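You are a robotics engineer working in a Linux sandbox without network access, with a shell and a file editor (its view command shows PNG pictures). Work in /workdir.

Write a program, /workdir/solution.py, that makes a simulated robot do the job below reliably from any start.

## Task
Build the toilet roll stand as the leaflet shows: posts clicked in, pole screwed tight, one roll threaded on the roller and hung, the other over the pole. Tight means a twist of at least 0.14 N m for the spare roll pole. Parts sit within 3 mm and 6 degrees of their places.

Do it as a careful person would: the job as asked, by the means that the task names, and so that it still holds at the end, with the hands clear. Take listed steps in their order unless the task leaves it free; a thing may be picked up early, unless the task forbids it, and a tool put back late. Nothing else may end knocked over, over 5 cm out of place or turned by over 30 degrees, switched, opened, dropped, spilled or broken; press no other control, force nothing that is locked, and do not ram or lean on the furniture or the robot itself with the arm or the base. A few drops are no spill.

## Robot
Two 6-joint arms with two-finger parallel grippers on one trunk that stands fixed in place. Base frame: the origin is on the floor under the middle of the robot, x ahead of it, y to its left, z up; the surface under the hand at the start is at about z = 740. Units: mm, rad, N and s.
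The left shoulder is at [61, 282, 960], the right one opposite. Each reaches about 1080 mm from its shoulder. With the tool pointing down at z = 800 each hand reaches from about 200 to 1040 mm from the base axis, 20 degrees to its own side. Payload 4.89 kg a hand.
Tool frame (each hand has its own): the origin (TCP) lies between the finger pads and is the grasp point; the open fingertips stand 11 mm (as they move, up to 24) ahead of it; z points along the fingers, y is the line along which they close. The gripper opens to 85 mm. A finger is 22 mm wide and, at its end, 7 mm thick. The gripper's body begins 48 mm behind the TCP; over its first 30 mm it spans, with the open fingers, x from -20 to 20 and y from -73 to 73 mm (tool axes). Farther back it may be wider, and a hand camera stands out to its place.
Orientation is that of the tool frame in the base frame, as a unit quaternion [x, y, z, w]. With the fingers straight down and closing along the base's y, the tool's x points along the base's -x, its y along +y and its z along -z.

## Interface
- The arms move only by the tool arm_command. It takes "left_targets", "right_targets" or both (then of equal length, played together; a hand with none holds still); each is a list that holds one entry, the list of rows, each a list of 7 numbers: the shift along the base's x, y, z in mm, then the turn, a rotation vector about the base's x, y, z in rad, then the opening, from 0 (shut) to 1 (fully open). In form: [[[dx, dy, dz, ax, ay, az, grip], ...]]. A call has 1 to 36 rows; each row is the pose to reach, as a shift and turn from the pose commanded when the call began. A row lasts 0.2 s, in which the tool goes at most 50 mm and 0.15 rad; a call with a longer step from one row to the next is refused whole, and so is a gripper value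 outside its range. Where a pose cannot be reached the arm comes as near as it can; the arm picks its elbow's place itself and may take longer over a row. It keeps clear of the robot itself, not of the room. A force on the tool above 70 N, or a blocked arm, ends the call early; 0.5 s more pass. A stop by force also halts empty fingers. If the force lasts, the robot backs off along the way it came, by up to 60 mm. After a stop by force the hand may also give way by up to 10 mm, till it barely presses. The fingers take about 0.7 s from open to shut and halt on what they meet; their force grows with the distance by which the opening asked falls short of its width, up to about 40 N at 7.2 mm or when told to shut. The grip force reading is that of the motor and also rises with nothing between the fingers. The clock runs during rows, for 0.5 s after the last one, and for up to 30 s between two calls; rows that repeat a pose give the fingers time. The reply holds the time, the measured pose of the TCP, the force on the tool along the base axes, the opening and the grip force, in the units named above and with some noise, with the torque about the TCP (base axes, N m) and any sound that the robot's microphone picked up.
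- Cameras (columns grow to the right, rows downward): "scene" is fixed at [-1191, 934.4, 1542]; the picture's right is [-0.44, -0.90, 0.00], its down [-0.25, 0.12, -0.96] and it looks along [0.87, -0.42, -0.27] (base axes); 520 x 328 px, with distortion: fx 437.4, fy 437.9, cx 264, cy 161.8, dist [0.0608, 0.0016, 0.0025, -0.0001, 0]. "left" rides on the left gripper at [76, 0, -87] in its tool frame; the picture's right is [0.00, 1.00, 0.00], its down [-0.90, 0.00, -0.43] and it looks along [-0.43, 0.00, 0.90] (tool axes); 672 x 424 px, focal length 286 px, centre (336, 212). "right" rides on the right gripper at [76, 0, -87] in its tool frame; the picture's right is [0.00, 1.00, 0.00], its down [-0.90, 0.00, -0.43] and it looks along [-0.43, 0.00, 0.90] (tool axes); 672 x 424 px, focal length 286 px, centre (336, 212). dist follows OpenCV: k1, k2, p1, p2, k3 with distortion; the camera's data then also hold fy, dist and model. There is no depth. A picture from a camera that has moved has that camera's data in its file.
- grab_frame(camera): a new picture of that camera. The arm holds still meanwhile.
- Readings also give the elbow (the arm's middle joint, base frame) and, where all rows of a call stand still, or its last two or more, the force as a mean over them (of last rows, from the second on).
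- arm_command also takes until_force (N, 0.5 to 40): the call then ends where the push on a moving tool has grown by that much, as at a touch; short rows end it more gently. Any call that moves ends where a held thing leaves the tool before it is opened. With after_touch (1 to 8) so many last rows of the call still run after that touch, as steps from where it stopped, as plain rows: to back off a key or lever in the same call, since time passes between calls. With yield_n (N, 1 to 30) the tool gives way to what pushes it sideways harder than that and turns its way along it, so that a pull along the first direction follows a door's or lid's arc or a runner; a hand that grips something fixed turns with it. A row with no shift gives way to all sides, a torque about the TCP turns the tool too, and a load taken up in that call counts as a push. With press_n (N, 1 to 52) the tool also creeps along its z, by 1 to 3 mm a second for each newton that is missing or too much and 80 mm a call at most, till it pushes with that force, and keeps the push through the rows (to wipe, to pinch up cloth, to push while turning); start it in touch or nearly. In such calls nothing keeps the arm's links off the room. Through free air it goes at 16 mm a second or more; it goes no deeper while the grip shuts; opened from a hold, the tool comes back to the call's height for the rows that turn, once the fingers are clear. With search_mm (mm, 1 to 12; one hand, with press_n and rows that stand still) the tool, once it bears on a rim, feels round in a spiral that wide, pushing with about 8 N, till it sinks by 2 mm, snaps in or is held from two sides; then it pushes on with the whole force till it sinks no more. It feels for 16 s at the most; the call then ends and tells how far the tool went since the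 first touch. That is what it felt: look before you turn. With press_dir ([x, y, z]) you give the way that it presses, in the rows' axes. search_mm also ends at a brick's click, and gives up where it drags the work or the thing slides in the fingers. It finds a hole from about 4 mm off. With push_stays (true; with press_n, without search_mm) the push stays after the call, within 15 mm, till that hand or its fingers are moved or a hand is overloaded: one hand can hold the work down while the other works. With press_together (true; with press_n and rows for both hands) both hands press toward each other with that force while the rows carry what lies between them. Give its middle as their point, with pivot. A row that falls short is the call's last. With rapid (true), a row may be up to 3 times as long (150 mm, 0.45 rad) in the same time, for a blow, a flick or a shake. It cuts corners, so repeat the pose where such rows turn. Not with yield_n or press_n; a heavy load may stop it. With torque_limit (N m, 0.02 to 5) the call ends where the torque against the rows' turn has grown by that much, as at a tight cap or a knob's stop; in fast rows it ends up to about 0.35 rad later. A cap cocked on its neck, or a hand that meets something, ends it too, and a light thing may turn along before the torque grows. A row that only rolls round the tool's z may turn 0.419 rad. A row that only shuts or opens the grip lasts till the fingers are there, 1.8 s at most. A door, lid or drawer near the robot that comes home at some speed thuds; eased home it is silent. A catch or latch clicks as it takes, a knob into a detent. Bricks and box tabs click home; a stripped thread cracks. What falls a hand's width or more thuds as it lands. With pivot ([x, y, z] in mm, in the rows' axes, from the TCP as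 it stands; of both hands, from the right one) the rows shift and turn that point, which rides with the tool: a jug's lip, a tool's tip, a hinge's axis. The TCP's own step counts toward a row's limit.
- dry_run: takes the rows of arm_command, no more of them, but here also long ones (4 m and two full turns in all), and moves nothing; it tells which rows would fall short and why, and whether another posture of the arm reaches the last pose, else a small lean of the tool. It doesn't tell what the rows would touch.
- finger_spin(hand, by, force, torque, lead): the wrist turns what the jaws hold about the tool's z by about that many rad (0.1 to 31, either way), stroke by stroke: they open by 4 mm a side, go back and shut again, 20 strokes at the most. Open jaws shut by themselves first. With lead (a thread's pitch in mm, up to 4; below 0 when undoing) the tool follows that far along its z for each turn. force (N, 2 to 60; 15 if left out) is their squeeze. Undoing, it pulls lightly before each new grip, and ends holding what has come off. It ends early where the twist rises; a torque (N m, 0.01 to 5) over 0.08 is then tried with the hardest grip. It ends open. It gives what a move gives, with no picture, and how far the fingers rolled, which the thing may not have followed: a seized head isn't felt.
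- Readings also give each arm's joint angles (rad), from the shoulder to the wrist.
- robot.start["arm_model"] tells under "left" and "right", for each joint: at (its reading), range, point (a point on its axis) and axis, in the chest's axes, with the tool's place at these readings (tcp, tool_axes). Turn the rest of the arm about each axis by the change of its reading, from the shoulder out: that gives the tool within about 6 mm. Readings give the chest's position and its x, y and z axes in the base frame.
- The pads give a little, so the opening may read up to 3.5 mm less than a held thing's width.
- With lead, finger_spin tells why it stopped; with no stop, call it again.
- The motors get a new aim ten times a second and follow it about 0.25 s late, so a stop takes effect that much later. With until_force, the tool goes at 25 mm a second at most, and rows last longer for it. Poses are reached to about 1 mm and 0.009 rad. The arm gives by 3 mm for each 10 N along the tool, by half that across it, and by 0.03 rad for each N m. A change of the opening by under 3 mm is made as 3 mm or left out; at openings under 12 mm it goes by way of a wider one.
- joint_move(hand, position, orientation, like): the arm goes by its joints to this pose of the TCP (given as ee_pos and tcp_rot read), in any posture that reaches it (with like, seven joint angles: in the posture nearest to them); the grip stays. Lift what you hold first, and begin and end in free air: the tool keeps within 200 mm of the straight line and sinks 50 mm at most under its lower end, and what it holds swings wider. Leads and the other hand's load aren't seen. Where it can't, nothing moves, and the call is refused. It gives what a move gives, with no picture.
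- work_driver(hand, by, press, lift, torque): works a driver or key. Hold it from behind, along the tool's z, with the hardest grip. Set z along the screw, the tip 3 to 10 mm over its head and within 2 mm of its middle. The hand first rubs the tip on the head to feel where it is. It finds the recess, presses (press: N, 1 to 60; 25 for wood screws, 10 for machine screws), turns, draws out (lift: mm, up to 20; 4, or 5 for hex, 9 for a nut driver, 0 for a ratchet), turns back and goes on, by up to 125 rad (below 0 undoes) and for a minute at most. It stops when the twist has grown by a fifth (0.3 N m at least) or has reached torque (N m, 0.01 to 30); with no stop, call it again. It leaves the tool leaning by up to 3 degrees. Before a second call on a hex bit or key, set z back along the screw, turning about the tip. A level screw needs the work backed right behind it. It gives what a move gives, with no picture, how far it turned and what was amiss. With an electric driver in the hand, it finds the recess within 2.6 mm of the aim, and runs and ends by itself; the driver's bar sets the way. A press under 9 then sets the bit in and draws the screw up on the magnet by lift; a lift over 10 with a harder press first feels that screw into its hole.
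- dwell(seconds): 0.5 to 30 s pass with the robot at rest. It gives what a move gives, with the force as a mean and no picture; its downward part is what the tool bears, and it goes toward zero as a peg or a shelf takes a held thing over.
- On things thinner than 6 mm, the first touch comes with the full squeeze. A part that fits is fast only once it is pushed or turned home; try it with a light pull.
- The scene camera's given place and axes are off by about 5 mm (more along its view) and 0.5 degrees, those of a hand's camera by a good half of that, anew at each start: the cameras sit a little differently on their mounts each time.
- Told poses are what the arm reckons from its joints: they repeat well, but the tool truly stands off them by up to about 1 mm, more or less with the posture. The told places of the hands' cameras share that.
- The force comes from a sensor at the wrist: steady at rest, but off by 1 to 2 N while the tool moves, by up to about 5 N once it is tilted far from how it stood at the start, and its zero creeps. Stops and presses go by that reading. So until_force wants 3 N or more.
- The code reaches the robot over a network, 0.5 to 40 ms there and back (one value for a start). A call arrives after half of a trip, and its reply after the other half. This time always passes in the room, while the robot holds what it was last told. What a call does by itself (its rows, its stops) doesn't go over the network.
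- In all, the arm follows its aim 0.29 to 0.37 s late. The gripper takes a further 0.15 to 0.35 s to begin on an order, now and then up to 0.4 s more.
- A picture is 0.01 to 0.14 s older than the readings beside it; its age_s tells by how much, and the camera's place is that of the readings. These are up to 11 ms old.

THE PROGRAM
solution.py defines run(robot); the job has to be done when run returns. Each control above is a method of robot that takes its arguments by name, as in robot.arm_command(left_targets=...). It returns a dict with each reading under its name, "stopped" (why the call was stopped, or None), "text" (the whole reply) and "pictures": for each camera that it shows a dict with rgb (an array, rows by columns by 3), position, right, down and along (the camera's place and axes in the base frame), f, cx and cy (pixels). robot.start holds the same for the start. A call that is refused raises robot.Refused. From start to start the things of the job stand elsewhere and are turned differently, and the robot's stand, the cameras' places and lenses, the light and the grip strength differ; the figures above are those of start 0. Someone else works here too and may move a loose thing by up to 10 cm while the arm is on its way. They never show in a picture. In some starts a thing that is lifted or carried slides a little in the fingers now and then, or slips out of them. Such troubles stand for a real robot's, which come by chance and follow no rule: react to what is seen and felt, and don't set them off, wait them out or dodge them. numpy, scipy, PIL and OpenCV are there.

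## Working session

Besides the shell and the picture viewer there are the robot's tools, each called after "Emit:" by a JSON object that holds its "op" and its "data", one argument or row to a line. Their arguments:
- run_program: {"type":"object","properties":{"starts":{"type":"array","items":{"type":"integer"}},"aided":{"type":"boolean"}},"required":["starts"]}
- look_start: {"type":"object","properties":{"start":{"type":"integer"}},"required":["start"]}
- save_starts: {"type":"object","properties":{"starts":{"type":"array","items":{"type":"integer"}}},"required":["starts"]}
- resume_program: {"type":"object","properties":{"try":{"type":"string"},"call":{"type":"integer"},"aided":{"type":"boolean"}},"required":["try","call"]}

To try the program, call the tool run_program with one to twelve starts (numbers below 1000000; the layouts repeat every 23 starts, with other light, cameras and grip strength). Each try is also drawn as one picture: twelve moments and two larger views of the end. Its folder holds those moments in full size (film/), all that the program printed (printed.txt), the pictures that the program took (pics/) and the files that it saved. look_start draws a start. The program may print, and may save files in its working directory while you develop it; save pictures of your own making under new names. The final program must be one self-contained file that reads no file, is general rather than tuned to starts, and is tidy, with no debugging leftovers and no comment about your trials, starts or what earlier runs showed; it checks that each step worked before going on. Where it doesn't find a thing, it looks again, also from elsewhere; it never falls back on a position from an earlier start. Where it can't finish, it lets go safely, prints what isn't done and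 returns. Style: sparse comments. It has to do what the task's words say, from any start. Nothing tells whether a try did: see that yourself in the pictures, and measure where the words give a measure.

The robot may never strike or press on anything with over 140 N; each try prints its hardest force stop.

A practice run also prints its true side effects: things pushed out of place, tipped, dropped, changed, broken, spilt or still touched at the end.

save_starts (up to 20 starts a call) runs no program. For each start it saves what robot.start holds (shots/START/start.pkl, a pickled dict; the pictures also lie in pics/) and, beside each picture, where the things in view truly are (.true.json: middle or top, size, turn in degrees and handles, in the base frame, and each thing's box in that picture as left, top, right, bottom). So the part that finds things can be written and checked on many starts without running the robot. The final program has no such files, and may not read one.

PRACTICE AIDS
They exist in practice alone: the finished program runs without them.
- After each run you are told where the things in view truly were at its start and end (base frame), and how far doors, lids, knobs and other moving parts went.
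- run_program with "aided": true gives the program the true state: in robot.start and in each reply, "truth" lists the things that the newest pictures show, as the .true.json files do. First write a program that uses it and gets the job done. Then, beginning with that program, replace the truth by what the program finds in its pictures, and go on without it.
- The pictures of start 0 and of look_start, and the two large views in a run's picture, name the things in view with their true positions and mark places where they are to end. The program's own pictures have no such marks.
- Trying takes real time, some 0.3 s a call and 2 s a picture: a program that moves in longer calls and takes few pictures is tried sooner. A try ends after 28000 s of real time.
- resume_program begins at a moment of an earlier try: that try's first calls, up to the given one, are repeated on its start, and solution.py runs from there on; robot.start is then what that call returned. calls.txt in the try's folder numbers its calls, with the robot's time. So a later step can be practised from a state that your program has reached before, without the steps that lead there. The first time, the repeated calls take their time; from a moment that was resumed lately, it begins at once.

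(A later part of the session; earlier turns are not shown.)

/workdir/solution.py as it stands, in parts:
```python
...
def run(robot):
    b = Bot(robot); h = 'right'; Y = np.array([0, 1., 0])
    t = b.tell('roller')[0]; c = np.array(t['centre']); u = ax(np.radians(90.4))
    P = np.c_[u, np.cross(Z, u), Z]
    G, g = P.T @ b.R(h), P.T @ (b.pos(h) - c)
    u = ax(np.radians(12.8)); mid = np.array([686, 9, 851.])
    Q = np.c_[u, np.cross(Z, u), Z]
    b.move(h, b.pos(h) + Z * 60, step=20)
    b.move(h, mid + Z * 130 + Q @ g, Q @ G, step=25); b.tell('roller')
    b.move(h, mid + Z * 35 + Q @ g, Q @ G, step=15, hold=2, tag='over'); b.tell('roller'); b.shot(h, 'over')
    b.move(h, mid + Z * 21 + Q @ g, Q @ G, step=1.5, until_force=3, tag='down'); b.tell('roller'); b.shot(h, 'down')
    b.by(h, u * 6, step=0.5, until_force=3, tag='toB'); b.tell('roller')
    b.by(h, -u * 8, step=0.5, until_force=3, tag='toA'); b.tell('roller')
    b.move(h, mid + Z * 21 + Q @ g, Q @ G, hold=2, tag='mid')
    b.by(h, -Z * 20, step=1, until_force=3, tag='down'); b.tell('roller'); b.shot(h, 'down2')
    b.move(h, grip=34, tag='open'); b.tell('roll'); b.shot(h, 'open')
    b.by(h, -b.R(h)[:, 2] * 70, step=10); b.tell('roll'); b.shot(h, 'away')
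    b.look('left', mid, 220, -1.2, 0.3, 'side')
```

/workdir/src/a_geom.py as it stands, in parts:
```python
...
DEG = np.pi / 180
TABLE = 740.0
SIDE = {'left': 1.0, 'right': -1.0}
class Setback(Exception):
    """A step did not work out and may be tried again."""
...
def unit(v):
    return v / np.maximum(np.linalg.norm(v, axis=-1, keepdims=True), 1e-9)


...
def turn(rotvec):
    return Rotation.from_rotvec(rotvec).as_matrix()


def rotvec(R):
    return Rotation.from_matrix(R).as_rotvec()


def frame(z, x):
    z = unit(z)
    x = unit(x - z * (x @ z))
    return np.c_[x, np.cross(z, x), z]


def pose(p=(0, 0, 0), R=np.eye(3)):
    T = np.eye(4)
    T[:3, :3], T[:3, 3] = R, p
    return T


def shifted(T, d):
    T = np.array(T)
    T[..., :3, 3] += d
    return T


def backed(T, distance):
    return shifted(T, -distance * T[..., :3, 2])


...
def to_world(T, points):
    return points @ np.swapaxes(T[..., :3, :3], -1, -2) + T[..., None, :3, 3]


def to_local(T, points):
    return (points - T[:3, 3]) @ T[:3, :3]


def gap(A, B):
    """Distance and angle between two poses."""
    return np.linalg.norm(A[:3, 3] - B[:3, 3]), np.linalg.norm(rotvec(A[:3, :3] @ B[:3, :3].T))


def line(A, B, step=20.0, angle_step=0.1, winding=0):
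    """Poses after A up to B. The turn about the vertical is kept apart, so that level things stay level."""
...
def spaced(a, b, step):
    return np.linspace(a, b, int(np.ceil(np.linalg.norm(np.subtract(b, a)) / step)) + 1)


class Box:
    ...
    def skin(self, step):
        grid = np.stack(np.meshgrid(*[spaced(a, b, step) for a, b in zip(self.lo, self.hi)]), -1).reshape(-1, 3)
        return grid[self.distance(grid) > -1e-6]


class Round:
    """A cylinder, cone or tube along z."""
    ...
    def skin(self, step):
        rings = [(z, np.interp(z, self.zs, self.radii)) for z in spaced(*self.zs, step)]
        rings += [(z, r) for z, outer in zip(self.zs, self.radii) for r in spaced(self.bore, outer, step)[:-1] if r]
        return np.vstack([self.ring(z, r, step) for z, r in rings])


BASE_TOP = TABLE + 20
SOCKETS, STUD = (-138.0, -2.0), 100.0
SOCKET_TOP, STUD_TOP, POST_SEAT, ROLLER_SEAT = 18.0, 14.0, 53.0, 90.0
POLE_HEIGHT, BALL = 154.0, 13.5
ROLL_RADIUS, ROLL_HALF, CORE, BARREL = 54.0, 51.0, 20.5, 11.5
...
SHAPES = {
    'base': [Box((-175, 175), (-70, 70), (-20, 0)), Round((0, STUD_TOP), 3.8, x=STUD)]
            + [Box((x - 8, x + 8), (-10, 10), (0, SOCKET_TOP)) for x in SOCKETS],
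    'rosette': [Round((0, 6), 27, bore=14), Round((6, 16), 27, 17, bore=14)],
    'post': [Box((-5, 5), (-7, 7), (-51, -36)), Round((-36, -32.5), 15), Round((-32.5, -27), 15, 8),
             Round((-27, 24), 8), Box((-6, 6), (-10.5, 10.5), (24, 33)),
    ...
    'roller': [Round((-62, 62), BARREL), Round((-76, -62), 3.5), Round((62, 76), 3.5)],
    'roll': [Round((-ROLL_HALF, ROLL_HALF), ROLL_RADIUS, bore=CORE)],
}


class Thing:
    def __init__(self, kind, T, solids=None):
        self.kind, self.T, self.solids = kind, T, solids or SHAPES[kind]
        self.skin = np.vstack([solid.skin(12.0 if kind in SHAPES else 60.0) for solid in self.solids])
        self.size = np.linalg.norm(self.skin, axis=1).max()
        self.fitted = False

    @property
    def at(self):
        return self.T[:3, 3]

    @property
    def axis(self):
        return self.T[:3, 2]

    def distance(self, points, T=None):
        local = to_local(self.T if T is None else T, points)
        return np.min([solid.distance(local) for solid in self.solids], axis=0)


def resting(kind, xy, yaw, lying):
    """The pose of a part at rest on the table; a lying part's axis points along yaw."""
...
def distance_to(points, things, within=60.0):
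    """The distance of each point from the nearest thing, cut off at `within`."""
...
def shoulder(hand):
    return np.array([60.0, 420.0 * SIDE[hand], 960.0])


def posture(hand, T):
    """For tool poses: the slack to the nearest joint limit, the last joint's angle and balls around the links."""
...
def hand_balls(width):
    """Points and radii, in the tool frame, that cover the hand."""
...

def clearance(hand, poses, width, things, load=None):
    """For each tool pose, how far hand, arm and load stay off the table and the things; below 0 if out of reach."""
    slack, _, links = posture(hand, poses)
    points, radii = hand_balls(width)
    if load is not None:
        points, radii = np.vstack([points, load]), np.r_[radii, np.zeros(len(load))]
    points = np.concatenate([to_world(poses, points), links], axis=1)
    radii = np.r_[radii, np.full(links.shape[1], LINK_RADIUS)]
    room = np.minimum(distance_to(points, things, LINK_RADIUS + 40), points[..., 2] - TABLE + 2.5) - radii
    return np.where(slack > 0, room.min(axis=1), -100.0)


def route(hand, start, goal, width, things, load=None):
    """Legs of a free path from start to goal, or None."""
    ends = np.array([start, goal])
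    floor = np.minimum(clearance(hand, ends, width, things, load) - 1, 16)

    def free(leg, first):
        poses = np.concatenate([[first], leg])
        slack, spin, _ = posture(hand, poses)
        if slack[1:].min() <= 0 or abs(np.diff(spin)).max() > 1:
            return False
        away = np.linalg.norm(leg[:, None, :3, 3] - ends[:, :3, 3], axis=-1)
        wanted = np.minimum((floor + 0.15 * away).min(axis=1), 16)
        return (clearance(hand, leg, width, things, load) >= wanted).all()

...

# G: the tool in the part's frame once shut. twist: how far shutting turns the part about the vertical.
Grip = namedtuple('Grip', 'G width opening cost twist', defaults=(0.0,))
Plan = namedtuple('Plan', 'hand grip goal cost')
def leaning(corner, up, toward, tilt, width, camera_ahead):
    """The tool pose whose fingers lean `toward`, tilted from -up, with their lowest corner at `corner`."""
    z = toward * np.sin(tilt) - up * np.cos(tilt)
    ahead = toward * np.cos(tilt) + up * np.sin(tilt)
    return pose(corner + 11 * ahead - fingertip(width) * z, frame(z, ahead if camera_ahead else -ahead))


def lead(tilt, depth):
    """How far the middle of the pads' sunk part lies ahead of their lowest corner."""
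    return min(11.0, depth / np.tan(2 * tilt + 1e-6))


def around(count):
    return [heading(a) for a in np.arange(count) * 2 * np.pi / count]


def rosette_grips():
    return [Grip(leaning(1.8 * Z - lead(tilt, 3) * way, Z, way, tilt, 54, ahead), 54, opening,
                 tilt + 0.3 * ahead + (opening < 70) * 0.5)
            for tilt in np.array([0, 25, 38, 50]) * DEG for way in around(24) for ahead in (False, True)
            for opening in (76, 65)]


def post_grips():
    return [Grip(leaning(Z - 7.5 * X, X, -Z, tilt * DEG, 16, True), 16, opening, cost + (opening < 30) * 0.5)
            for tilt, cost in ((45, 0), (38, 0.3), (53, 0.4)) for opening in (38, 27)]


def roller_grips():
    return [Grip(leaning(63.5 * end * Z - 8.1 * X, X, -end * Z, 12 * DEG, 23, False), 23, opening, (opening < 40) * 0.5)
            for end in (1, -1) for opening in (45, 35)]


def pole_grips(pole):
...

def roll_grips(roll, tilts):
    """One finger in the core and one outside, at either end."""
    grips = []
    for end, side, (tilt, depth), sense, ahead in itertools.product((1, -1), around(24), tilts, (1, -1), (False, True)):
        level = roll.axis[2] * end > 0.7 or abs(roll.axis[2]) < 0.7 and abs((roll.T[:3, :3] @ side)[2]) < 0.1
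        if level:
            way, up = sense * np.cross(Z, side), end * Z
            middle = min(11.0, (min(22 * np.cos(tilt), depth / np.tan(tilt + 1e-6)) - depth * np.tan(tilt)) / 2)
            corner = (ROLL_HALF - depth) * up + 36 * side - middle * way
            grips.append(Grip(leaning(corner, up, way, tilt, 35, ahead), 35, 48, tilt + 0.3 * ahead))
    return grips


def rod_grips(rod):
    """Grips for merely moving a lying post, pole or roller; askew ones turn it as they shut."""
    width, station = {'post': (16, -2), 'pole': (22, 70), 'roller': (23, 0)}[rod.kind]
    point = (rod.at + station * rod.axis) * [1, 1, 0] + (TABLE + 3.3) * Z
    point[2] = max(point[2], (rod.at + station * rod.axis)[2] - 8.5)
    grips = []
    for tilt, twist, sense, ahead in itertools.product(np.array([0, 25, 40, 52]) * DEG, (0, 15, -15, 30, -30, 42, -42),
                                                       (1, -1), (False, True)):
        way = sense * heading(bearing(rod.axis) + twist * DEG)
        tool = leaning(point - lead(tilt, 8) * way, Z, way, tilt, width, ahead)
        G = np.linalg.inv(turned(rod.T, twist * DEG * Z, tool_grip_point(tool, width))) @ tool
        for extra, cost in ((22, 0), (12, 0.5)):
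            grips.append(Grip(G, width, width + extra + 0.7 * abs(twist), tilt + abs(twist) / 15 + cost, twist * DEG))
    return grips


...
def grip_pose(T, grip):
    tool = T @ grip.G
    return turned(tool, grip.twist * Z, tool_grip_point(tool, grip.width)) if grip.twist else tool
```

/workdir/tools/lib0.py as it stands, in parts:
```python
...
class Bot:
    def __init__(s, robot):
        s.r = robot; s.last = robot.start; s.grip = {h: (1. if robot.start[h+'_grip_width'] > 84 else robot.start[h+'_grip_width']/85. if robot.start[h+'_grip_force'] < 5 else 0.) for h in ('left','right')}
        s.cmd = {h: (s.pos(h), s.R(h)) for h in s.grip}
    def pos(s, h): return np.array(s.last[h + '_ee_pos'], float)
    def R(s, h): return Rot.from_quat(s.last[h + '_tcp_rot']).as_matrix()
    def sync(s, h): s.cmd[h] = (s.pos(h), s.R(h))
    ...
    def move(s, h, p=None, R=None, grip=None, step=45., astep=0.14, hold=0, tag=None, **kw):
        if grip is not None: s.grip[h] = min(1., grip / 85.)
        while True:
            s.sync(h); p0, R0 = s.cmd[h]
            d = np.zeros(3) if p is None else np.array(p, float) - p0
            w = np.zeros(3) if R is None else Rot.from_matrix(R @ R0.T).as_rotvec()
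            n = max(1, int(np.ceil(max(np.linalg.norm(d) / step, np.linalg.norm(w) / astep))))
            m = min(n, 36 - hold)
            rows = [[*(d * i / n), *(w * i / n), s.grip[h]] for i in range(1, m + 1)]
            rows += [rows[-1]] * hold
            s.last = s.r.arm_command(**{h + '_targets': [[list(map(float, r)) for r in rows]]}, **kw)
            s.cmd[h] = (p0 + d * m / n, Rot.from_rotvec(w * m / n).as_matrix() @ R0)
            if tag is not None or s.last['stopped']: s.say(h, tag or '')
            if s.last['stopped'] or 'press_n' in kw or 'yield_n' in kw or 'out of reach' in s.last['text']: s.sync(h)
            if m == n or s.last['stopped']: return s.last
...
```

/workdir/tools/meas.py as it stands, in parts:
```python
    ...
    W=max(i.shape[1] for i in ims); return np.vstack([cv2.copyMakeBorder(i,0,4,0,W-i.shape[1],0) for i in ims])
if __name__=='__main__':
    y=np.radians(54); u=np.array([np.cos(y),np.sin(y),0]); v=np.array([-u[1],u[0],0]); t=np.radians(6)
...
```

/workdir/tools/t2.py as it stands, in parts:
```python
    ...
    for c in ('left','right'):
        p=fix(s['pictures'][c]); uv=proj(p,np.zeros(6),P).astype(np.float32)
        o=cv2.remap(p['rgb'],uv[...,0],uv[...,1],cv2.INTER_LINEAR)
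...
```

```bash
cd /workdir/src; python3 - <<'EOF'
s=open('a_geom.py').read()
s=s.replace("""    'roll': [Round((-ROLL_HALF, ROLL_HALF), ROLL_RADIUS, bore=CORE)],
}""","""    'roll': [Round((-ROLL_HALF, ROLL_HALF), ROLL_RADIUS, bore=CORE)],
    'rack': [Box((-85, 85), (-24, 24), (0, 20))],
    'rest': [Box((-51, 51), (-23, 23), (0, 14))],
    'leaflet': [Box((0, 120), (-215, 215), (0, 100)), Box((30, 140), (-215, 215), (100, 310))],
}""")
s=s.replace("""    def __init__(self, kind, T, solids=None):
        self.kind, self.T, self.solids = kind, T, solids or SHAPES[kind]
        self.skin = np.vstack([solid.skin(12.0 if kind in SHAPES else 60.0) for solid in self.solids])
        self.size = np.linalg.norm(self.skin, axis=1).max()
        self.fitted = False
""","""    def __init__(self, kind, T):
        self.kind, self.T, self.solids, self.skin = kind, T, SHAPES[kind], SKINS[kind]
        self.size = np.linalg.norm(self.skin, axis=1).max()
        self.fitted = False
""")
s=s.replace("""

class Thing:""","""SKINS = {kind: np.vstack([solid.skin(14.0) for solid in solids]) for kind, solids in SHAPES.items()}


class Thing:""")
s=s.replace("""    def distance(self, points, T=None):
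        local = to_local(self.T if T is None else T, points)
        return np.min([solid.distance(local) for solid in self.solids], axis=0)
""","""    def distance(self, points):
        local = to_local(self.T, points)
        return np.min([solid.distance(local) for solid in self.solids], axis=0)


def alike(kind, T):
    \"\"\"All poses in which a part looks as it does at T.\"\"\"
    count = 2 if kind == 'post' else 24
    spins = [pose(R=turn(a * Z)) for a in np.arange(count) * 2 * np.pi / count]
    flips = [pose(), pose(R=turn(np.pi * X))] if kind in ('roll', 'roller') else [pose()]
    return np.array([T @ flip @ spin for flip in flips for spin in spins])
""")
s=s.replace('''def clearance(hand, poses, width, things, load=None):
    """For each tool pose, how far hand, arm and load stay off the table and the things; below 0 if out of reach."""''','''def clearance(hand, poses, width, things, load=None, floor=TABLE):
    """For each tool pose, how far hand, arm and load stay off the floor and the things; below 0 if out of reach."""''')
s=s.replace("points[..., 2] - TABLE + 2.5)","points[..., 2] - floor)")
s=s.replace("    floor = np.minimum(clearance(hand, ends, width, things, load) - 1, 16)","    at_ends = clearance(hand, ends, width, things, load) - 1")
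s=s.replace("(floor + 0.15 * away)","(at_ends + 0.15 * away)")
a=s.index("def roll_grips"); b=s.index("def rod_grips")
s=s[:a]+'''def roll_grips(leans=((0, 22), (22, 20), (36, 17))):
    """One finger in the core and one outside; leans holds each tilt with the depth that fits it."""
    grips = []
    for tilt, depth in leans:
        slope = np.tan(tilt * DEG + 1e-6)
        behind, before = depth * slope, min(22 * np.cos(tilt * DEG), depth / slope)
        inner = np.sqrt(CORE ** 2 - ((behind + before) / 2) ** 2)
        width = ROLL_RADIUS - inner - 2.6
        for up, side, sense, ahead in itertools.product((Z, -Z), around(24), (1, -1), (False, True)):
            way = sense * np.cross(Z, side)
            corner = (ROLL_HALF - depth) * up + (inner + ROLL_RADIUS) / 2 * side - (before - behind) / 2 * way
            G = leaning(corner, up, way, tilt * DEG, width, ahead)
            grips.append(Grip(G, width, width + 15, tilt * DEG + 0.3 * ahead))
    return grips


'''+s[b:]
s+='''

def strain(slack):
    return np.where(slack > 0.05, 4 * np.maximum(0.5 - slack, 0), np.inf)


def plan_move(part, grips, goals, rise, others, hands=SIDE, extra=None):
    """The best hand, grip and goal for taking the part and lowering it from `rise` above a goal, or None."""
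    picks = np.array([grip_pose(part.T, grip) for grip in grips])
    options = []
    for hand in hands:
        slack = np.min([posture(hand, T)[0] for T in (picks, backed(picks, STAND_OFF), shifted(picks, LIFT * Z))], 0)
        costs = strain(slack) + [grip.cost for grip in grips]
        for i in np.flatnonzero(np.isfinite(costs) & (abs(picks[:, 2, 1]) < 0.12) & (picks[:, 2, 2] < -0.3)):
            places = goals @ grips[i].G
            level = np.flatnonzero((abs(places[:, 2, 1]) < 0.12) & (places[:, 2, 2] < -0.3))
            places = places[level]
            slack = np.minimum(posture(hand, places)[0], posture(hand, shifted(places, rise * Z))[0])
            options += [(costs[i] + cost, hand, i, k) for k, cost in zip(level, strain(slack)) if np.isfinite(cost)]
    options.sort()
    pick_room, best = {}, None
    for cost, hand, i, k in options:
        if best and cost >= best.cost:
            break
        grip, place = grips[i], goals[k] @ grips[i].G
        if (hand, i) not in pick_room:
            way_in = np.array([backed(picks[i], d) for d in (0, 20, 45, STAND_OFF)] + [shifted(picks[i], LIFT * Z)])
            snug = clearance(hand, way_in[:2], grip.opening, [part]).min() < 0.8
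            pick_room[hand, i] = -1 if snug else clearance(hand, way_in, grip.opening, others, floor=0).min()
        room = pick_room[hand, i]
        if room > 3:
            way_out = np.array([shifted(place, d * Z) for d in (6, rise)] + [backed(place, d) for d in (20, RETREAT)])
            if clearance(hand, way_out, grip.width + 14, []).min() > 1:
                room = min(room, clearance(hand, way_out, grip.width + 14, others, floor=0).min() + 3)
                cost += max(0, 14 - room) / 8
                if room > 3 and (not best or cost < best.cost) and (not extra or extra(hand, grip)):
                    best = Plan(hand, grip, goals[k], cost)
    return best
'''
s=s.replace("# G: the tool in","STAND_OFF, LIFT, RETREAT = 75.0, 25.0, 50.0\n\n# G: the tool in")
open('a_geom.py','w').write(s)
EOF
cat > b_arms.py <<'EOF'


# ---------------------------------------------------------------- driving the arms

class Arms:
    def __init__(self, robot):
        self.robot, self.reading = robot, robot.start
        self.asked = {hand: 85.0 for hand in SIDE}
        self.heard = ''

    def tool(self, hand):
        return pose(self.reading[hand + '_ee_pos'], Rotation.from_quat(self.reading[hand + '_tcp_rot']).as_matrix())

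    def width(self, hand):
        return float(np.clip(self.reading[hand + '_grip_width'], 0, 85))

    def force(self, hand):
        return np.array(self.reading[hand + '_contact_force'], float)

    def call(self, name, **arguments):
        try:
            self.reading = getattr(self.robot, name)(**arguments)
        except self.robot.Refused as refusal:
            raise Setback(f'a move was refused ({refusal})')
        self.heard += ' '.join(row for row in self.reading['text'].split('\n') if row.startswith('heard'))
        return self.reading['stopped']

    def play(self, hand, poses, **options):
        """Goes through the poses; returns why it stopped early, if it did."""
        while len(poses):
            now = self.tool(hand)
            turns = rotvec(poses[:35, :3, :3] @ now[:3, :3].T)
            count = int(np.argmax(np.r_[np.linalg.norm(turns, axis=1) > 2.3, True]))
            rows = np.c_[poses[:count, :3, 3] - now[:3, 3], turns[:count], np.full(count, self.asked[hand] / 85)]
            poses = poses[count:]
            stopped = self.call('arm_command', **{hand + '_targets': [rows.tolist()]}, **options)
            if stopped:
                return stopped
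        return None

    def move(self, hand, goal, step=30.0, winding=0, **options):
        return self.play(hand, line(self.tool(hand), goal, step, 0.11, winding), **options)

    def shift(self, hand, way, step=30.0, **options):
        return self.move(hand, shifted(self.tool(hand), way), step, **options)

    def stay(self, hand, rows=1, **options):
        return self.play(hand, np.tile(self.tool(hand), (rows, 1, 1)), **options)

    def fingers(self, hand, opening):
        opening = min(opening, 85.0)
        if opening != self.asked[hand]:
            self.asked[hand] = opening
            self.stay(hand)
        return self.width(hand)
EOF
cat > d_job.py <<'EOF'


# ---------------------------------------------------------------- the job

Hold = namedtuple('Hold', 'hand width parts')  # parts: each held thing with its pose in the tool frame


def parked(hand):
    return pose([400, 520 * SIDE[hand], 1080], frame(-Z, -X))


class Handler:
    """Moves hands and parts among the things on the table."""

    def __init__(self, robot):
        self.arms = Arms(robot)
        self.things = []
        self.hold = None
        self.table = None

    def all(self, kind):
        return [thing for thing in self.things if thing.kind == kind]

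    def loose(self, kind):
        return [thing for thing in self.all(kind) if not thing.fitted]

    def others(self, *parts):
        parts += tuple(self.hold.parts) if self.hold else ()
        return [thing for thing in self.things if thing not in parts]

    def load(self, hand):
        if self.hold and self.hold.hand == hand:
            return np.vstack([to_world(T, part.skin) for part, T in self.hold.parts.items()])
        return None

    def track(self):
        """Follows the held parts and notices when they are gone."""
        if self.hold:
            hand, width, parts = self.hold
            for part, T in parts.items():
                part.T = self.arms.tool(hand) @ T
            if self.arms.width(hand) < width - 5:
                self.hold = None
                raise Setback(f'the {next(iter(parts)).kind} slipped out of the fingers')

    def move(self, hand, goal, step=30.0, **options):
        stopped = self.arms.move(hand, goal, step, **options)
        self.track()
        if stopped and not options.get('until_force'):
            raise Setback(f'the {hand} arm was stopped: {stopped}')
        return stopped

    def shift(self, hand, way, step=30.0, **options):
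        return self.move(hand, shifted(self.arms.tool(hand), way), step, **options)

    def go(self, hand, goal, opening=None):
        """Travels to the goal on a free path, with the other arm out of the way."""
        other = 'left' if hand == 'right' else 'right'
        if gap(goal, parked(hand))[0] > 1 and gap(self.arms.tool(other), parked(other))[0] > 30:
            self.go(other, parked(other))
        load = self.load(hand)
        width = max(self.arms.width(hand), opening or 0)
        legs = route(hand, self.arms.tool(hand), goal, width, self.others(), load)
        if legs is None:
            raise Setback(f'no free path for the {hand} arm')
        for stop, winding in legs:
            self.move(hand, stop, 42.0 if load is None else 24.0, winding=winding)
        if opening is not None:
            self.arms.fingers(hand, opening)
        if gap(self.arms.tool(hand), goal)[0] > 2.5:
            self.move(hand, goal)

    def viewpoint(self, point, distance, hands=SIDE, seen=(), unlike=(), slant=0.0):
        """A hand and a tool pose from which its camera sees the point, as near to `slant` off the vertical as may be."""
        options = []
        for tilt, way, ahead in itertools.product(np.array([0, 15, 30, 45]) * DEG, around(16), (False, True)):
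            R = leaning(0 * Z, Z, way, tilt, 85, ahead)[:3, :3]
            ray = R @ unit(np.array([-0.25, 0, 0.97]))
            if all(ray @ known < 0.9 for known in unlike):
                options.append((abs(np.arccos(-ray[2]) - slant), ray, pose(point - distance * ray - R @ CAMERA_AT, R)))
        poses, ranked = np.array([option[2] for option in options]), []
        for hand in hands:
            now = self.arms.tool(hand)
            travel = np.linalg.norm(rotvec(poses[:, :3, :3] @ now[:3, :3].T), axis=1) / 10
            travel += np.linalg.norm(poses[:, :3, 3] - now[:3, 3], axis=1) / 3000
            costs = strain(posture(hand, poses)[0]) / 4 + travel + [option[0] for option in options]
            ranked += [(cost, hand, i) for i, cost in enumerate(costs) if np.isfinite(cost)]
        for margin in (25, 2):
            for _, hand, i in sorted(ranked):
                sight = point - np.linspace(20, distance, 16)[:, None] * options[i][1]
                if (distance_to(sight, [thing for thing in self.others(*seen) if thing.kind != 'base']).min() > margin
                        and clearance(hand, poses[i:i + 1], 85, self.others(), self.load(hand))[0] > 20):
                    return hand, poses[i]
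        raise Setback('no place to look from')

    def pick(self, part, plan):
        """Takes the part and lifts it; False if a last look shows that the plan no longer fits."""
        hand, grip, planned = plan.hand, plan.grip, part.T
        self.go(hand, backed(grip_pose(part.T, grip), STAND_OFF), grip.opening)
        self.confirm(part, hand)
        tool = grip_pose(part.T, grip)
        distance, angle = gap(planned, part.T)
        if distance > 8 or angle > 0.15 or clearance(hand, tool[None], grip.opening, self.others(part), floor=0)[0] < 1:
            return False
        self.move(hand, backed(tool, 45))
        self.move(hand, tool, 4.0, until_force=5)
        if gap(self.arms.tool(hand), tool)[0] < 2.5:
            width = self.arms.fingers(hand, 0)
            if abs(width - grip.width) < 4:
                self.hold = Hold(hand, width, {part: np.linalg.inv(grip.G)})
                self.shift(hand, LIFT * Z, 8.0)
                return True
        self.let_go(hand, grip.opening)
        raise Setback(f'the fingers missed the {part.kind}')

    def let_go(self, hand, opening=None):
        self.track()
        opening = opening or self.hold.width + 14
        self.hold = None
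        self.arms.fingers(hand, opening)
        self.move(hand, backed(self.arms.tool(hand), RETREAT), 12.0)

    def tool_for(self, part, T):
        return T @ np.linalg.inv(self.hold.parts[part])

    def lower(self, part, goal, free=10.0, force=4.0, beyond=4.0):
        """Lowers the held part to the goal or till it touches; returns how far above the goal it is."""
        hand, tool = self.hold.hand, self.tool_for(part, goal)
        self.move(hand, shifted(tool, free * Z), 8.0)
        self.move(hand, shifted(tool, -beyond * Z), 1.5, until_force=force)
        return part.at[2] - goal[2, 3]

    def put_down(self, part, goal):
        self.go(self.hold.hand, shifted(self.tool_for(part, goal), LIFT * Z))
        self.lower(part, goal, LIFT - 5, beyond=12.0)
        self.let_go(self.hold.hand)
        part.T = goal

    def free_places(self, part, lying):
        """Resting poses on the bare table, the handiest first."""
        (x0, x1), (y0, y1) = self.table
        reach = np.linalg.norm(part.skin[:, :2], axis=1).max() if not lying else part.size
        edge = reach + (60 if lying and part.kind == 'roll' else 20)
        grid = np.array([(x, y, TABLE + 8) for x in np.arange(x0 + edge, x1 - edge, 30)
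                         for y in np.arange(y0 + edge, y1 - edge, 30)])
        room = distance_to(grid, self.others(part), 200) - reach
        radius = np.min([np.linalg.norm((grid - shoulder(hand))[:, :2], axis=1) for hand in SIDE], axis=0)
        costs = np.linalg.norm(grid - part.at, axis=1) / 4 + abs(radius - 730) / 2 - np.minimum(room, 70) * 2
        taken = []
        for spot in grid[np.argsort(costs)][room[np.argsort(costs)] > 12]:
            if all(np.linalg.norm(spot - other) > 55 for other in taken):
                taken.append(spot)
                yaws = np.arange(12) * np.pi / 6 if lying else [0.0]
                yield [resting(part.kind, spot[:2], yaw, lying) for yaw in yaws]

    def moving_grips(self, part):
        if part.kind == 'rosette':
            return rosette_grips()
        if part.kind == 'roll':
            return roll_grips()
        return rod_grips(part) if abs(part.axis[2]) < 0.7 else pole_grips(part)

    def plan_staging(self, part, rate, lying=None):
        """A move of the part to a free place for which `rate` has a plan."""
        lying = abs(part.axis[2]) < 0.7 if lying is None else lying
        grips, others = self.moving_grips(part), self.others(part)
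        if not plan_move(part, grips, part.T[None], LIFT, others):
            return None
        for places in itertools.islice(self.free_places(part, lying), 25):
            plans = [(rate(Thing(part.kind, T)), T) for T in places]
            best = None
            for onward, T in sorted((pair for pair in plans if pair[0]), key=lambda pair: pair[0].cost)[:4]:
                plan = plan_move(part, grips, alike(part.kind, T), LIFT, others)
                if plan and (not best or plan.cost + onward.cost < best.cost):
                    best = plan._replace(cost=plan.cost + onward.cost)
            if best:
                return best
        return None

    def stage(self, part, rate, lying=None):
        """Sets the part down where `rate` has a plan for it, or else clears a neighbour out of the way."""
        plan = self.plan_staging(part, rate, lying)
        if not plan:
            near = [thing for thing in self.others(part) if thing.kind in COUNTS and thing.kind != 'base'
                    and not thing.fitted and np.linalg.norm(thing.at - part.at) < 260]
            for neighbour in sorted(near, key=lambda thing: np.linalg.norm(thing.at - part.at)):
                plan = self.plan_staging(neighbour, lambda moved: np.linalg.norm(moved.at - part.at) > 280 and ANY)
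                if plan:
                    part = neighbour
                    self.inspect(part)
                    break
            else:
                raise Setback(f'no way to take the {part.kind}')
        if self.pick(part, plan):
            self.put_down(part, plan.goal)

    def fetch(self, parts, planner):
        """Takes one of the parts in a grip for which the planner has a goal; returns the part and its plan."""
        def rate(part, original):
            return planner(part, self.others(original))

        def ease(part):
            plan = rate(part, part)
            return plan.cost if plan else 100 + part.at[0]

        part = min(parts, key=ease)
        for _ in range(6):
            self.inspect(part)
            plan = rate(part, part)
            if not plan:
                self.stage(part, lambda moved: rate(moved, part))
            elif self.pick(part, plan):
                return part, plan
        raise Setback(f'could not take the {part.kind}')


ANY = Plan(None, None, None, 0.0)
COUNTS = {'base': 1, 'roll': 2, 'pole': 1, 'roller': 1, 'post': 2, 'rosette': 2}
CAMERA_AT = np.array([76.0, 0.0, -87.0])
SPARE_RELEASE = POLE_HEIGHT + 3 + 14 - ROLL_HALF
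SHALLOW = ((0, 14), (22, 14))


def seat(base, kind, x=0.0):
    """Where a part belongs on the base."""
    middle = sum(SOCKETS) / 2
    return base @ {'rosette': pose([x, 0, 0]), 'post': pose([x, 0, POST_SEAT]), 'pole': pose([STUD, 0, 0]),
                   'roller': pose([middle, 0, ROLLER_SEAT], frame(X, Z)),
                   'hung': pose([middle, 0, ROLLER_SEAT + BARREL - CORE], frame(X, Z)),
                   'spare': pose([STUD, 0, ROLL_HALF])}[kind]


def within_reach(base):
    """Whether the arms can do every step with the base at this pose."""
    standing = Thing('pole', pose())
    steps = [('rosette', rosette_grips()[::6], seat(base, 'rosette', x), 35) for x in SOCKETS]
    steps += [('post', post_grips(), seat(base, 'post', x), 35) for x in SOCKETS]
    steps += [('pole', pole_grips(standing)[:1], seat(base, 'pole'), 30),
              ('roller', roller_grips(), seat(base, 'roller'), 45),
              ('roll', roll_grips(SHALLOW)[::5], shifted(seat(base, 'pole'), SPARE_RELEASE * Z), 95)]
    for kind, grips, goal, rise in steps:
        places = (alike(kind, goal)[:, None] @ np.array([grip.G for grip in grips])).reshape(-1, 4, 4)
        places = places[(abs(places[:, 2, 1]) < 0.12) & (places[:, 2, 2] < -0.3)]
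        if not any((np.minimum(posture(hand, places)[0], posture(hand, shifted(places, rise * Z))[0]) > 0.12).any()
                   for hand in SIDE):
            return False
    return True


class Job(Handler):
    @property
    def base(self):
        return self.all('base')[0]

    def hover(self, part, plan, rise, place):
        """Brings the held part over its place, looks at both, and returns the goal that the look gives."""
        relative = np.linalg.inv(place()) @ plan.goal
        self.go(plan.hand, shifted(self.tool_for(part, plan.goal), rise * Z))
        self.check_hover(part)
        return place() @ relative

    def bring_base_near(self):
        base = self.base
        for _ in range(5):
            if within_reach(base.T):
                return
            ways = [sign * base.T[:3, k] for k in (0, 1) for sign in (1, -1)]
            pulls = [(distance + 8, way) for distance in range(5, 160, 5) for way in ways if way[0] < 0.3]
            distance, way = next(((d, w) for d, w in pulls if within_reach(shifted(base.T, (d - 8) * w))), (0, X))
            if not distance:
                break
            swept = [Thing('base', shifted(base.T, d * way)) for d in spaced(0, distance, 30)]

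            def room(thing):
                return distance_to(to_world(thing.T, thing.skin), swept).min()

            blocking = [thing for thing in self.others(base) if thing.kind in COUNTS and room(thing) < 4]
            if blocking:
                self.inspect(blocking[0])
                self.stage(blocking[0], lambda moved: room(moved) > 30 and ANY)
            else:
                self.drag_base(way, distance)
        raise Setback('the base is out of reach')

    def drag_base(self, way, distance):
        base, options = self.base, []
        for x, tilt, k, sense, ahead in itertools.product(SOCKETS, (0, 20, 35), (0, 1), (1, -1), (False, True)):
            toward, width = sense * base.T[:3, k], (20, 16)[k]
            corner = to_world(base.T, np.array([[x, 0, 3.0]]))[0] - lead(tilt * DEG, 12) * toward
            tool = leaning(corner, Z, toward, tilt * DEG, width, ahead)
            poses = np.array([tool, backed(tool, STAND_OFF), shifted(tool, distance * way)])
            for hand in SIDE:
                cost = strain(posture(hand, poses)[0].min()) + tilt * DEG + 2 * abs(toward @ way) + (x < -50) * 3
                if np.isfinite(cost) and clearance(hand, poses, 40, self.others(base)).min() > 5:
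                    options.append((cost, hand, width, np.linalg.inv(base.T) @ tool))
        if not options:
            raise Setback('no way to take hold of the base')
        _, hand, width, G = min(options, key=lambda option: option[0])
        self.go(hand, backed(base.T @ G, STAND_OFF), 40)
        self.confirm(base, hand)
        self.move(hand, backed(base.T @ G, 30))
        self.move(hand, base.T @ G, 4.0, until_force=5)
        if abs(self.arms.fingers(hand, 0) - width) < 4:
            self.arms.shift(hand, distance * way, 5.0, until_force=35)
            base.T = shifted(base.T, (self.arms.tool(hand) - base.T @ G)[:3, 3] * [1, 1, 0])
        self.let_go(hand, 40)
        self.inspect(base)

    def fit_rosette(self, x):
        def place():
            return seat(self.base.T, 'rosette', x)

        part, plan = self.fetch(self.loose('rosette'), lambda part, others: plan_move(
            part, rosette_grips(), alike('rosette', place()), 35, others))
        for _ in range(3):
            goal = self.hover(part, plan, 35, place)
            if self.lower(part, goal, SOCKET_TOP + 5) < 3.5:
                self.let_go(plan.hand)
                part.T, part.fitted = goal, True
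                return
            self.shift(plan.hand, 12 * Z, 6.0)
        raise Setback('the rosette does not go over its socket')

    def fit_post(self, x):
        def place():
            return seat(self.base.T, 'post', x)

        part, plan = self.fetch(self.loose('post'), lambda part, others: plan_move(
            part, post_grips(), alike('post', place()), 35, others))
        for _ in range(3):
            goal = self.hover(part, plan, 35, place)
            if self.lower(part, goal, 22, force=6) < 5:
                break
            self.shift(plan.hand, 12 * Z, 6.0)
        else:
            raise Setback('the post does not enter its socket')
        clicked = self.click(plan.hand)
        self.let_go(plan.hand, 38)
        part.T, part.fitted = goal, True
        if not clicked:
            raise Setback('the post did not click')

    def click(self, hand):
        """Pushes down in small steps till the snap is heard."""
        self.arms.heard, start, idle = '', self.arms.tool(hand), self.arms.force(hand)
        pushed = 0.0
        while 'snap' not in self.arms.heard and pushed < 24 and (self.arms.force(hand) - idle)[2] < 52:
            self.shift(hand, -2 * Z, 1.0)
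            pushed += 2
            self.note(f'push {pushed} {self.arms.tool(hand)[:3, 3] - start[:3, 3]} {self.arms.force(hand) - idle} {self.arms.heard}')
        return 'snap' in self.arms.heard

    def fit_pole(self):
        def place():
            return seat(self.base.T, 'pole')

        part, plan = self.fetch(self.loose('pole'), lambda part, others: plan_move(
            part, pole_grips(part), alike('pole', place()), 30, others))
        goal = self.hover(part, plan, 30, place)
        self.note(f'pole at {self.lower(part, goal, STUD_TOP + 5)}')
        hand = plan.hand
        if self.arms.tool(hand)[2, 2] > -0.99:
            self.arms.fingers(hand, self.hold.width + 6)
            self.let_go(hand, 44)
        self.hold = None
        part.T, part.fitted = shifted(goal, 6 * Z), True
        self.screw_pole(part, hand)

    def screw_pole(self, pole, hand):
        if self.arms.asked[hand]:
            plan = plan_move(pole, pole_grips(pole)[:24], pole.T[None], 0, self.others(pole))
            hand = plan.hand
            self.go(hand, backed(pole.T @ plan.grip.G, 45), 50)
            self.move(hand, pole.T @ plan.grip.G, 4.0, until_force=5)
        for _ in range(6):
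            self.arms.call('finger_spin', hand=hand, by=12.5, force=30, torque=0.25, lead=1.25)
            self.note(self.arms.reading['text'][-150:])
            if 'rose to the torque' in self.arms.reading['text']:
                break
        self.arms.asked[hand] = 0
        self.let_go(hand, 50)
        pole.T = seat(self.base.T, 'pole')

    def threading(self, hand, grip, roll, others):
        """The tool poses before and after the roller has gone through the lying roll, and their cost; or None."""
        options = []
        for sense in (1, -1):
            end = pose(roll.at + 3 * Z, frame(sense * roll.axis, Z)) @ grip.G
            inward = unit((roll.at - end[:3, 3]) * [1, 1, 0])
            end = shifted(end, -8 * inward)
            poses = np.array([shifted(end, -d * inward) for d in (0, 45, 90, 135)] + [shifted(end, 35 * Z)])
            load = to_world(np.linalg.inv(grip.G), SKINS['roller'])
            cost = strain(posture(hand, poses)[0].min())
            if np.isfinite(cost) and clearance(hand, poses, grip.width, others, load).min() > 8:
                options.append((cost, poses[3], end))
        return min(options, key=lambda option: option[0], default=None)

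    def hang_roll(self):
        def place():
            return seat(self.base.T, 'roller')

        roller = self.all('roller')[0]
        goals = alike('roller', shifted(place(), 20 * Z))
        hangers = [(hand, grip) for hand in SIDE for grip in roller_grips()[:1]
                   if (posture(hand, shifted(goals[[0, 24]] @ grip.G, 25 * Z))[0] > 0.05).any()]

        def threadable(roll, original):
            ways = [self.threading(hand, grip, roll, self.others(original, roller)) for hand, grip in hangers]
            return min((ANY._replace(cost=way[0]) for way in ways if way), key=lambda plan: plan.cost, default=None)

        roll = min(self.loose('roll'), key=lambda roll: (abs(roll.axis[2]) > 0.7, roll.at[0]))
        for _ in range(5):
            self.inspect(roll)
            if abs(roll.axis[2]) < 0.7 and threadable(roll, roll):
                break
            self.stage(roll, lambda moved: threadable(moved, roll), lying=True)
        else:
            raise Setback('could not lay a roll on its side')
        _, plan = self.fetch([roller], lambda part, others: plan_move(
            part, roller_grips(), goals, 25, others,
            extra=lambda hand, grip: self.threading(hand, grip, roll, self.others(roll, roller))))
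        hand = plan.hand
        _, before, end = self.threading(hand, plan.grip, roll, self.others(roll))
        self.go(hand, before)
        self.confirm(roll, hand)
        _, before, end = self.threading(hand, plan.grip, roll, self.others(roll))
        self.move(hand, before)
        self.move(hand, end, 5.0, until_force=5)
        self.hold.parts[roll] = np.linalg.inv(shifted(self.arms.tool(hand), 6 * Z)) @ roll.T
        self.shift(hand, 35 * Z, 5.0)
        goal = self.hover(roller, plan, 25, place)
        self.note(f'roller at {self.lower(roller, goal, 6, force=3, beyond=0)}')
        self.let_go(hand, 36)
        roller.T, roller.fitted, roll.fitted = place(), True, True
        roll.T = shifted(seat(self.base.T, 'hung'), self.base.T[:3, 0] * ((roll.at - goal[:3, 3]) @ self.base.T[:3, 0]))
        self.centre(roll, 'hung')

    def fit_spare(self):
        def place():
            return shifted(seat(self.base.T, 'pole'), SPARE_RELEASE * Z)

        pole = self.all('pole')[0]
        roll, plan = self.fetch(self.loose('roll'), lambda part, others: plan_move(
            part, roll_grips(SHALLOW), alike('roll', place()), 95, [thing for thing in others if thing is not pole]))
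        goal = self.hover(roll, plan, 95, place)
        self.move(plan.hand, self.tool_for(roll, goal), 4.0, until_force=4)
        self.let_go(plan.hand)
        roll.T, roll.fitted = seat(self.base.T, 'spare'), True
        self.centre(roll, 'spare')

    def centre(self, roll, kind):
        for _ in range(4):
            self.inspect(roll)
            miss = (seat(self.base.T, kind)[:3, 3] - roll.at) * [1, 1, 0]
            if kind == 'hung':
                miss = roll.axis * (miss @ roll.axis)
            self.note(f'{kind} miss {miss}')
            if np.linalg.norm(miss) < 1.6:
                return
            self.nudge(roll, miss)
        raise Setback(f'the {kind} roll is not in the middle')

    def nudge(self, roll, miss):
        """Pushes the roll by `miss` with the side of the shut fingers."""
        way, hung = unit(miss), abs(roll.axis[2]) < 0.7
        target, points = Thing('roll', shifted(roll.T, miss)), hand_balls(0)[0]
        options = []
        for tilt, sense, ahead in itertools.product((0, 12, 24, 34), (1, -1), (False, True)):
            height = BASE_TOP + (111 if hung else 62 - 1.2 * tilt if sense > 0 else 62 + tilt)
            tool = leaning([*(target.at - 100 * way)[:2], height], Z, sense * way, tilt * DEG, 0, ahead)
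            fingers = to_world(tool, np.vstack([spaced(points[i], points[i] - 40 * Z, 1.0) for i in (0, 20)]))
            for _ in range(12):
                advance = target.distance(fingers).min()
                tool, fingers = shifted(tool, advance * way), fingers + advance * way
            start = shifted(tool, -(np.linalg.norm(miss) + 7) * way)
            poses = np.array([tool, start, backed(start, 45)])
            for hand in SIDE:
                cost = strain(posture(hand, poses)[0].min()) + tilt * DEG * (1 if sense > 0 else 3)
                if (np.isfinite(cost) and clearance(hand, poses, 0, self.others(roll)).min() > 3
                        and clearance(hand, poses[1:], 0, [roll]).min() > 3):
                    options.append((cost, hand, poses))
        if not options:
            raise Setback('no way to push the roll')
        _, hand, (tool, start, above) = min(options, key=lambda option: option[0])
        self.go(hand, above, 0)
        self.move(hand, start, 4.0, until_force=5)
        self.move(hand, tool, 1.0, until_force=6)
        roll.T = target.T
        self.move(hand, start, 5.0)
        self.move(hand, above, 12.0)

    def build(self):
        self.survey()
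        self.bring_base_near()
        far_first = sorted(SOCKETS, key=lambda x: -seat(self.base.T, 'post', x)[0, 3])
        for x in far_first:
            self.fit_rosette(x)
        for x in far_first:
            self.fit_post(x)
        self.fit_pole()
        self.hang_roll()
        self.fit_spare()
        for hand in SIDE:
            self.go(hand, parked(hand))
EOF
cat > ../tools/dry.py <<'EOF'
"""Planner test without the simulator."""
import sys, json, time, pickle, numpy as np
src=''.join(open('/workdir/src/'+f).read() for f in ('a_geom.py','b_arms.py','d_job.py'))
exec(compile(src,'sol','exec'))
np.set_printoptions(precision=1,suppress=True,linewidth=150)
KIND={'stand base':'base','post rosette':'rosette','cradle post':'post','spare roll pole':'pole','stand roller':'roller','fresh toilet roll':'roll'}
def layout(k):
    th={}
    for c in ['scene','left','right']:
        for t in json.load(open(f'/workdir/shots/{k}/pics/000_{c}.true.json'))['things']: th[(t['name'],tuple(t['centre']))]=t
    return list(th.values())
def from_truth(t):
    kind=KIND[t['name']]; c=t['centre']; yaw=t['yaw']*DEG
    if kind=='base': return Thing(kind,pose([c[0],c[1],BASE_TOP],turn(yaw*Z)))
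    if kind=='pole': return Thing(kind,pose([c[0],c[1],c[2]-77]))
    T=resting(kind,c[:2],yaw,kind in('post','roller'))
    if kind=='roller' and c[2]>752: T[2,3]=c[2]
    return Thing(kind,T)
def fixtures(things):
    p=[t for t in things if t.kind=='pole'][0].at; cy=p[1]-260; dx=p[0]-880
    return [Thing('rack',pose([p[0],p[1]+60,TABLE],turn(np.pi/2*Z))),Thing('rest',pose([655+dx,cy-280,TABLE],turn(np.pi/2*Z))),Thing('leaflet',pose([1070+dx,cy,TABLE]))],((570+dx,1200+dx),(cy-650,cy+650))
class Fake:
    class Refused(Exception): pass
    def __init__(s,k):
        s.start=pickle.load(open(f'/workdir/shots/{k}/start.pkl','rb')); s.r={k:v for k,v in s.start.items() if k!='pictures'}; s.calls=0; s.rows=0; s.want=0
    def arm_command(s,**kw):
        h='left' if 'left_targets' in kw else 'right'; rows=np.array(kw[h+'_targets'][0]); s.calls+=1; s.rows+=len(rows)
        assert 1<=len(rows)<=36
        d=np.diff(np.vstack([np.zeros(7),rows]),axis=0); assert np.linalg.norm(d[:,:3],axis=1).max()<=50 and np.linalg.norm(d[:,3:6],axis=1).max()<=0.15, d
        r=dict(s.r); r[h+'_ee_pos']=np.array(r[h+'_ee_pos'])+rows[-1,:3]
        r[h+'_tcp_rot']=(Rotation.from_rotvec(rows[-1,3:6])*Rotation.from_quat(r[h+'_tcp_rot'])).as_quat()
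        r[h+'_grip_width']=max(rows[-1,6]*85,s.want if rows[-1,6]==0 else 0); r['text']='heard: snap'; s.r=r; return r
    def finger_spin(s,**kw): return dict(s.r,text='rose to the torque')
class Dry(Job):
    def note(s,t): pass
    def survey(s):
        s.things=[from_truth(t) for t in s.lay]; f,s.table=fixtures(s.things); s.things+=f
    def inspect(s,part):
        if part.kind in('post','roller','roll','pole') and abs(part.axis[2])<0.7: part.T=pose(part.at,frame(part.axis,Z))
        hand,T=s.viewpoint(part.at,230+part.size,seen=(part,)); s.go(hand,T,85)
    def confirm(s,part,hand): pass
    def check_hover(s,part): pass
    def pick(s,part,plan):
        s.arms.robot.want=plan.grip.width; t=grip_pose(part.T,plan.grip); p=plan.goal@plan.grip.G
        s.log.append(f"{part.kind}:{plan.hand[0]}{np.degrees(np.arccos(-t[2,2])):.0f}/{np.degrees(np.arccos(-p[2,2])):.0f}"+(f"tw{plan.grip.twist/DEG:.0f}" if plan.grip.twist else '')+f"({plan.cost:.1f})")
        return super().pick(part,plan)
    def put_down(s,part,goal): s.log[-1]+='>'+str(goal[:2,3].round()); super().put_down(part,goal)
    def drag_base(s,way,d):
        s.log.append(f'DRAG {d} {way}'); s.arms.robot.want=18; super().drag_base(way,d)
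    def nudge(s,roll,miss): s.arms.robot.want=0; super().nudge(roll,miss)
    def centre(s,roll,kind):
        if kind=='spare':
            bad=0
            for w in around(6):
                roll.T=shifted(seat(s.base.T,'spare'),6*w)
                try: super().centre(roll,kind)
                except Setback as e: bad+=1
            if bad: s.log.append(f'NUDGEFAIL{bad}')
        else: super().centre(roll,kind)
if __name__=='__main__':
  for k in (list(map(int,sys.argv[1:])) or range(23)):
    t0=time.time(); r=Fake(k); j=Dry(r); j.lay=layout(k); j.log=[]
    try: j.build(); res='ok'
    except Setback as e: res='FAIL '+str(e)
    print(k,res,f'{time.time()-t0:.0f}s calls {r.calls} rows {r.rows}',' '.join(j.log),flush=True)
EOF
cd /workdir; timeout 550 python3 tools/dry.py 0 1 2 3
```

```text
0 FAIL no way to take the post 2s calls 74 rows 450 rosette:l38/38(0.7) rosette:lnan/nan(0.0) post:l44/52(0.9) pole:l0/0(1.0)>[694. 154.]
1 FAIL no free path for the left arm 1s calls 21 rows 139 rosette:l25/25(0.4) rosette:l38/38(0.8)
2 ok 5s calls 251 rows 1737 rosette:r25/25(0.4) pole:l32/32(1.6)>[784. 314.] rosette:l38/38(2.1) post:l51/45(1.3) post:l0/0(2.2)>[733. 173.] post:r44/52(2.2) pole:l32/32(1.7) roll:l36/54(0.7)>[704. 174.] roller:r12/12(0.5) roll:r0/0(0.0)
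3 FAIL no free path for the left arm 1s calls 29 rows 214 rosette:l38/38(0.7) rosette:l38/38(1.1)/workdir/tools/dry.py:45: RuntimeWarning: invalid value encountered in arccos
  s.log.append(f"{part.kind}:{plan.hand[0]}{np.degrees(np.arccos(-t[2,2])):.0f}/{np.degrees(np.arccos(-p[2,2])):.0f}"+(f"tw{plan.grip.twist/DEG:.0f}" if plan.grip.twist else '')+f"({plan.cost:.1f})")
```

```bash
cd /workdir; cat > /tmp/d1.py <<'EOF'
import sys; sys.argv=sys.argv[:1]+sys.argv[1:]
exec(open('/workdir/tools/dry.py').read().split("if __name__")[0])
_route=route
def route(hand,start,goal,width,things,load=None):
    r=_route(hand,start,goal,width,things,load)
    if r is None:
        print('start',start,'goal',goal,sep='\n'); e=np.array([start,goal]); print(posture(hand,e)[:2], clearance(hand,e,width,things,load))
        for t in things: print(t.kind,t.at,clearance(hand,e,width,[t],load,floor=0))
    return r
k=int(sys.argv[1]); r=Fake(k); j=Dry(r); j.lay=layout(k); j.log=[]
try: j.build()
except Setback as e:
    import traceback; traceback.print_exc()
print(j.log)
EOF
python3 /tmp/d1.py 1; python3 /tmp/d1.py 3
```

```text
start
[[  0.9   0.4   0.2 949.7]
 [  0.4  -0.9   0.1 219.6]
 [  0.3   0.   -1.  893.9]
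 [  0.    0.    0.    1. ]]
goal
[[ -0.3   0.9   0.3 976.7]
 [  0.7   0.4  -0.6 285.8]
 [ -0.6  -0.   -0.8 824. ]
 [  0.    0.    0.    1. ]]
(array([0.3, 0.5]), array([2.7, 1.2])) [20.9 12.8]
base [787.  -6. 760.] [40. 40.]
rosette [999. 240. 740.] [40. 40.]
rosette [786.9  -4.  760. ] [40. 40.]
roller [ 658.  -130.   751.5] [40. 40.]
roll [ 793. -278.  791.] [40. 40.]
roll [ 949. -448.  791.] [40. 40.]
post [752.  240.  751.3] [40. 40.]
post [625.  193.  751.3] [40. 40.]
pole [880. 260. 760.] [20.9 12.8]
rack [880. 320. 740.] [40. 40.]
rest [ 655. -280.  740.] [40. 40.]
leaflet [1070.    0.  740.] [40. 40.]
['rosette:l25/25(0.4)', 'rosette:l38/38(0.8)']
start
[[ -0.2   1.    0.1 979. ]
 [  0.8   0.2  -0.6 260.7]
 [ -0.6   0.   -0.8 789.9]
 [  0.    0.    0.    1. ]]
goal
[[ -0.8  -0.1   0.6 802.8]
 [ -0.1   1.    0.1  26.2]
 [ -0.6   0.   -0.8 819.9]
 [  0.    0.    0.    1. ]]
(array([0.4, 0.6]), array([ 1.5, -0.4])) [16.  17.1]
base [806.  28. 760.] [40.  17.1]
rosette [913.2 -58.8 760. ] [40. 40.]
roller [ 707. -281.  756.] [40. 40.]
roll [ 865. -251.  791.] [40. 40.]
roll [ 957. -444.  791.] [40. 40.]
post [791.  283.  751.3] [40. 40.]
post [626.  315.  751.3] [40. 40.]
pole [880. 260. 760.] [16. 40.]
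rack [880. 320. 740.] [37.5 40. ]
rest [ 655. -280.  740.] [40. 40.]
leaflet [1070.    0.  740.] [40. 40.]
['rosette:l38/38(0.7)', 'rosette:l38/38(1.1)']Traceback (most recent call last):
  File "/tmp/d1.py", line 11, in <module>
    try: j.build()
         ~~~~~~~^^
  File "sol", line 993, in build
  File "sol", line 809, in fit_rosette
  File "sol", line 708, in fetch
  File "<string>", line 46, in pick
  File "sol", line 595, in pick
  File "sol", line 561, in go
Setback: no free path for the left arm
Traceback (most recent call last):
  File "/tmp/d1.py", line 11, in <module>
    try: j.build()
         ~~~~~~~^^
  File "sol", line 993, in build
  File "sol", line 812, in fit_rosette
  File "sol", line 754, in hover
  File "sol", line 561, in go
Setback: no free path for the left arm
```

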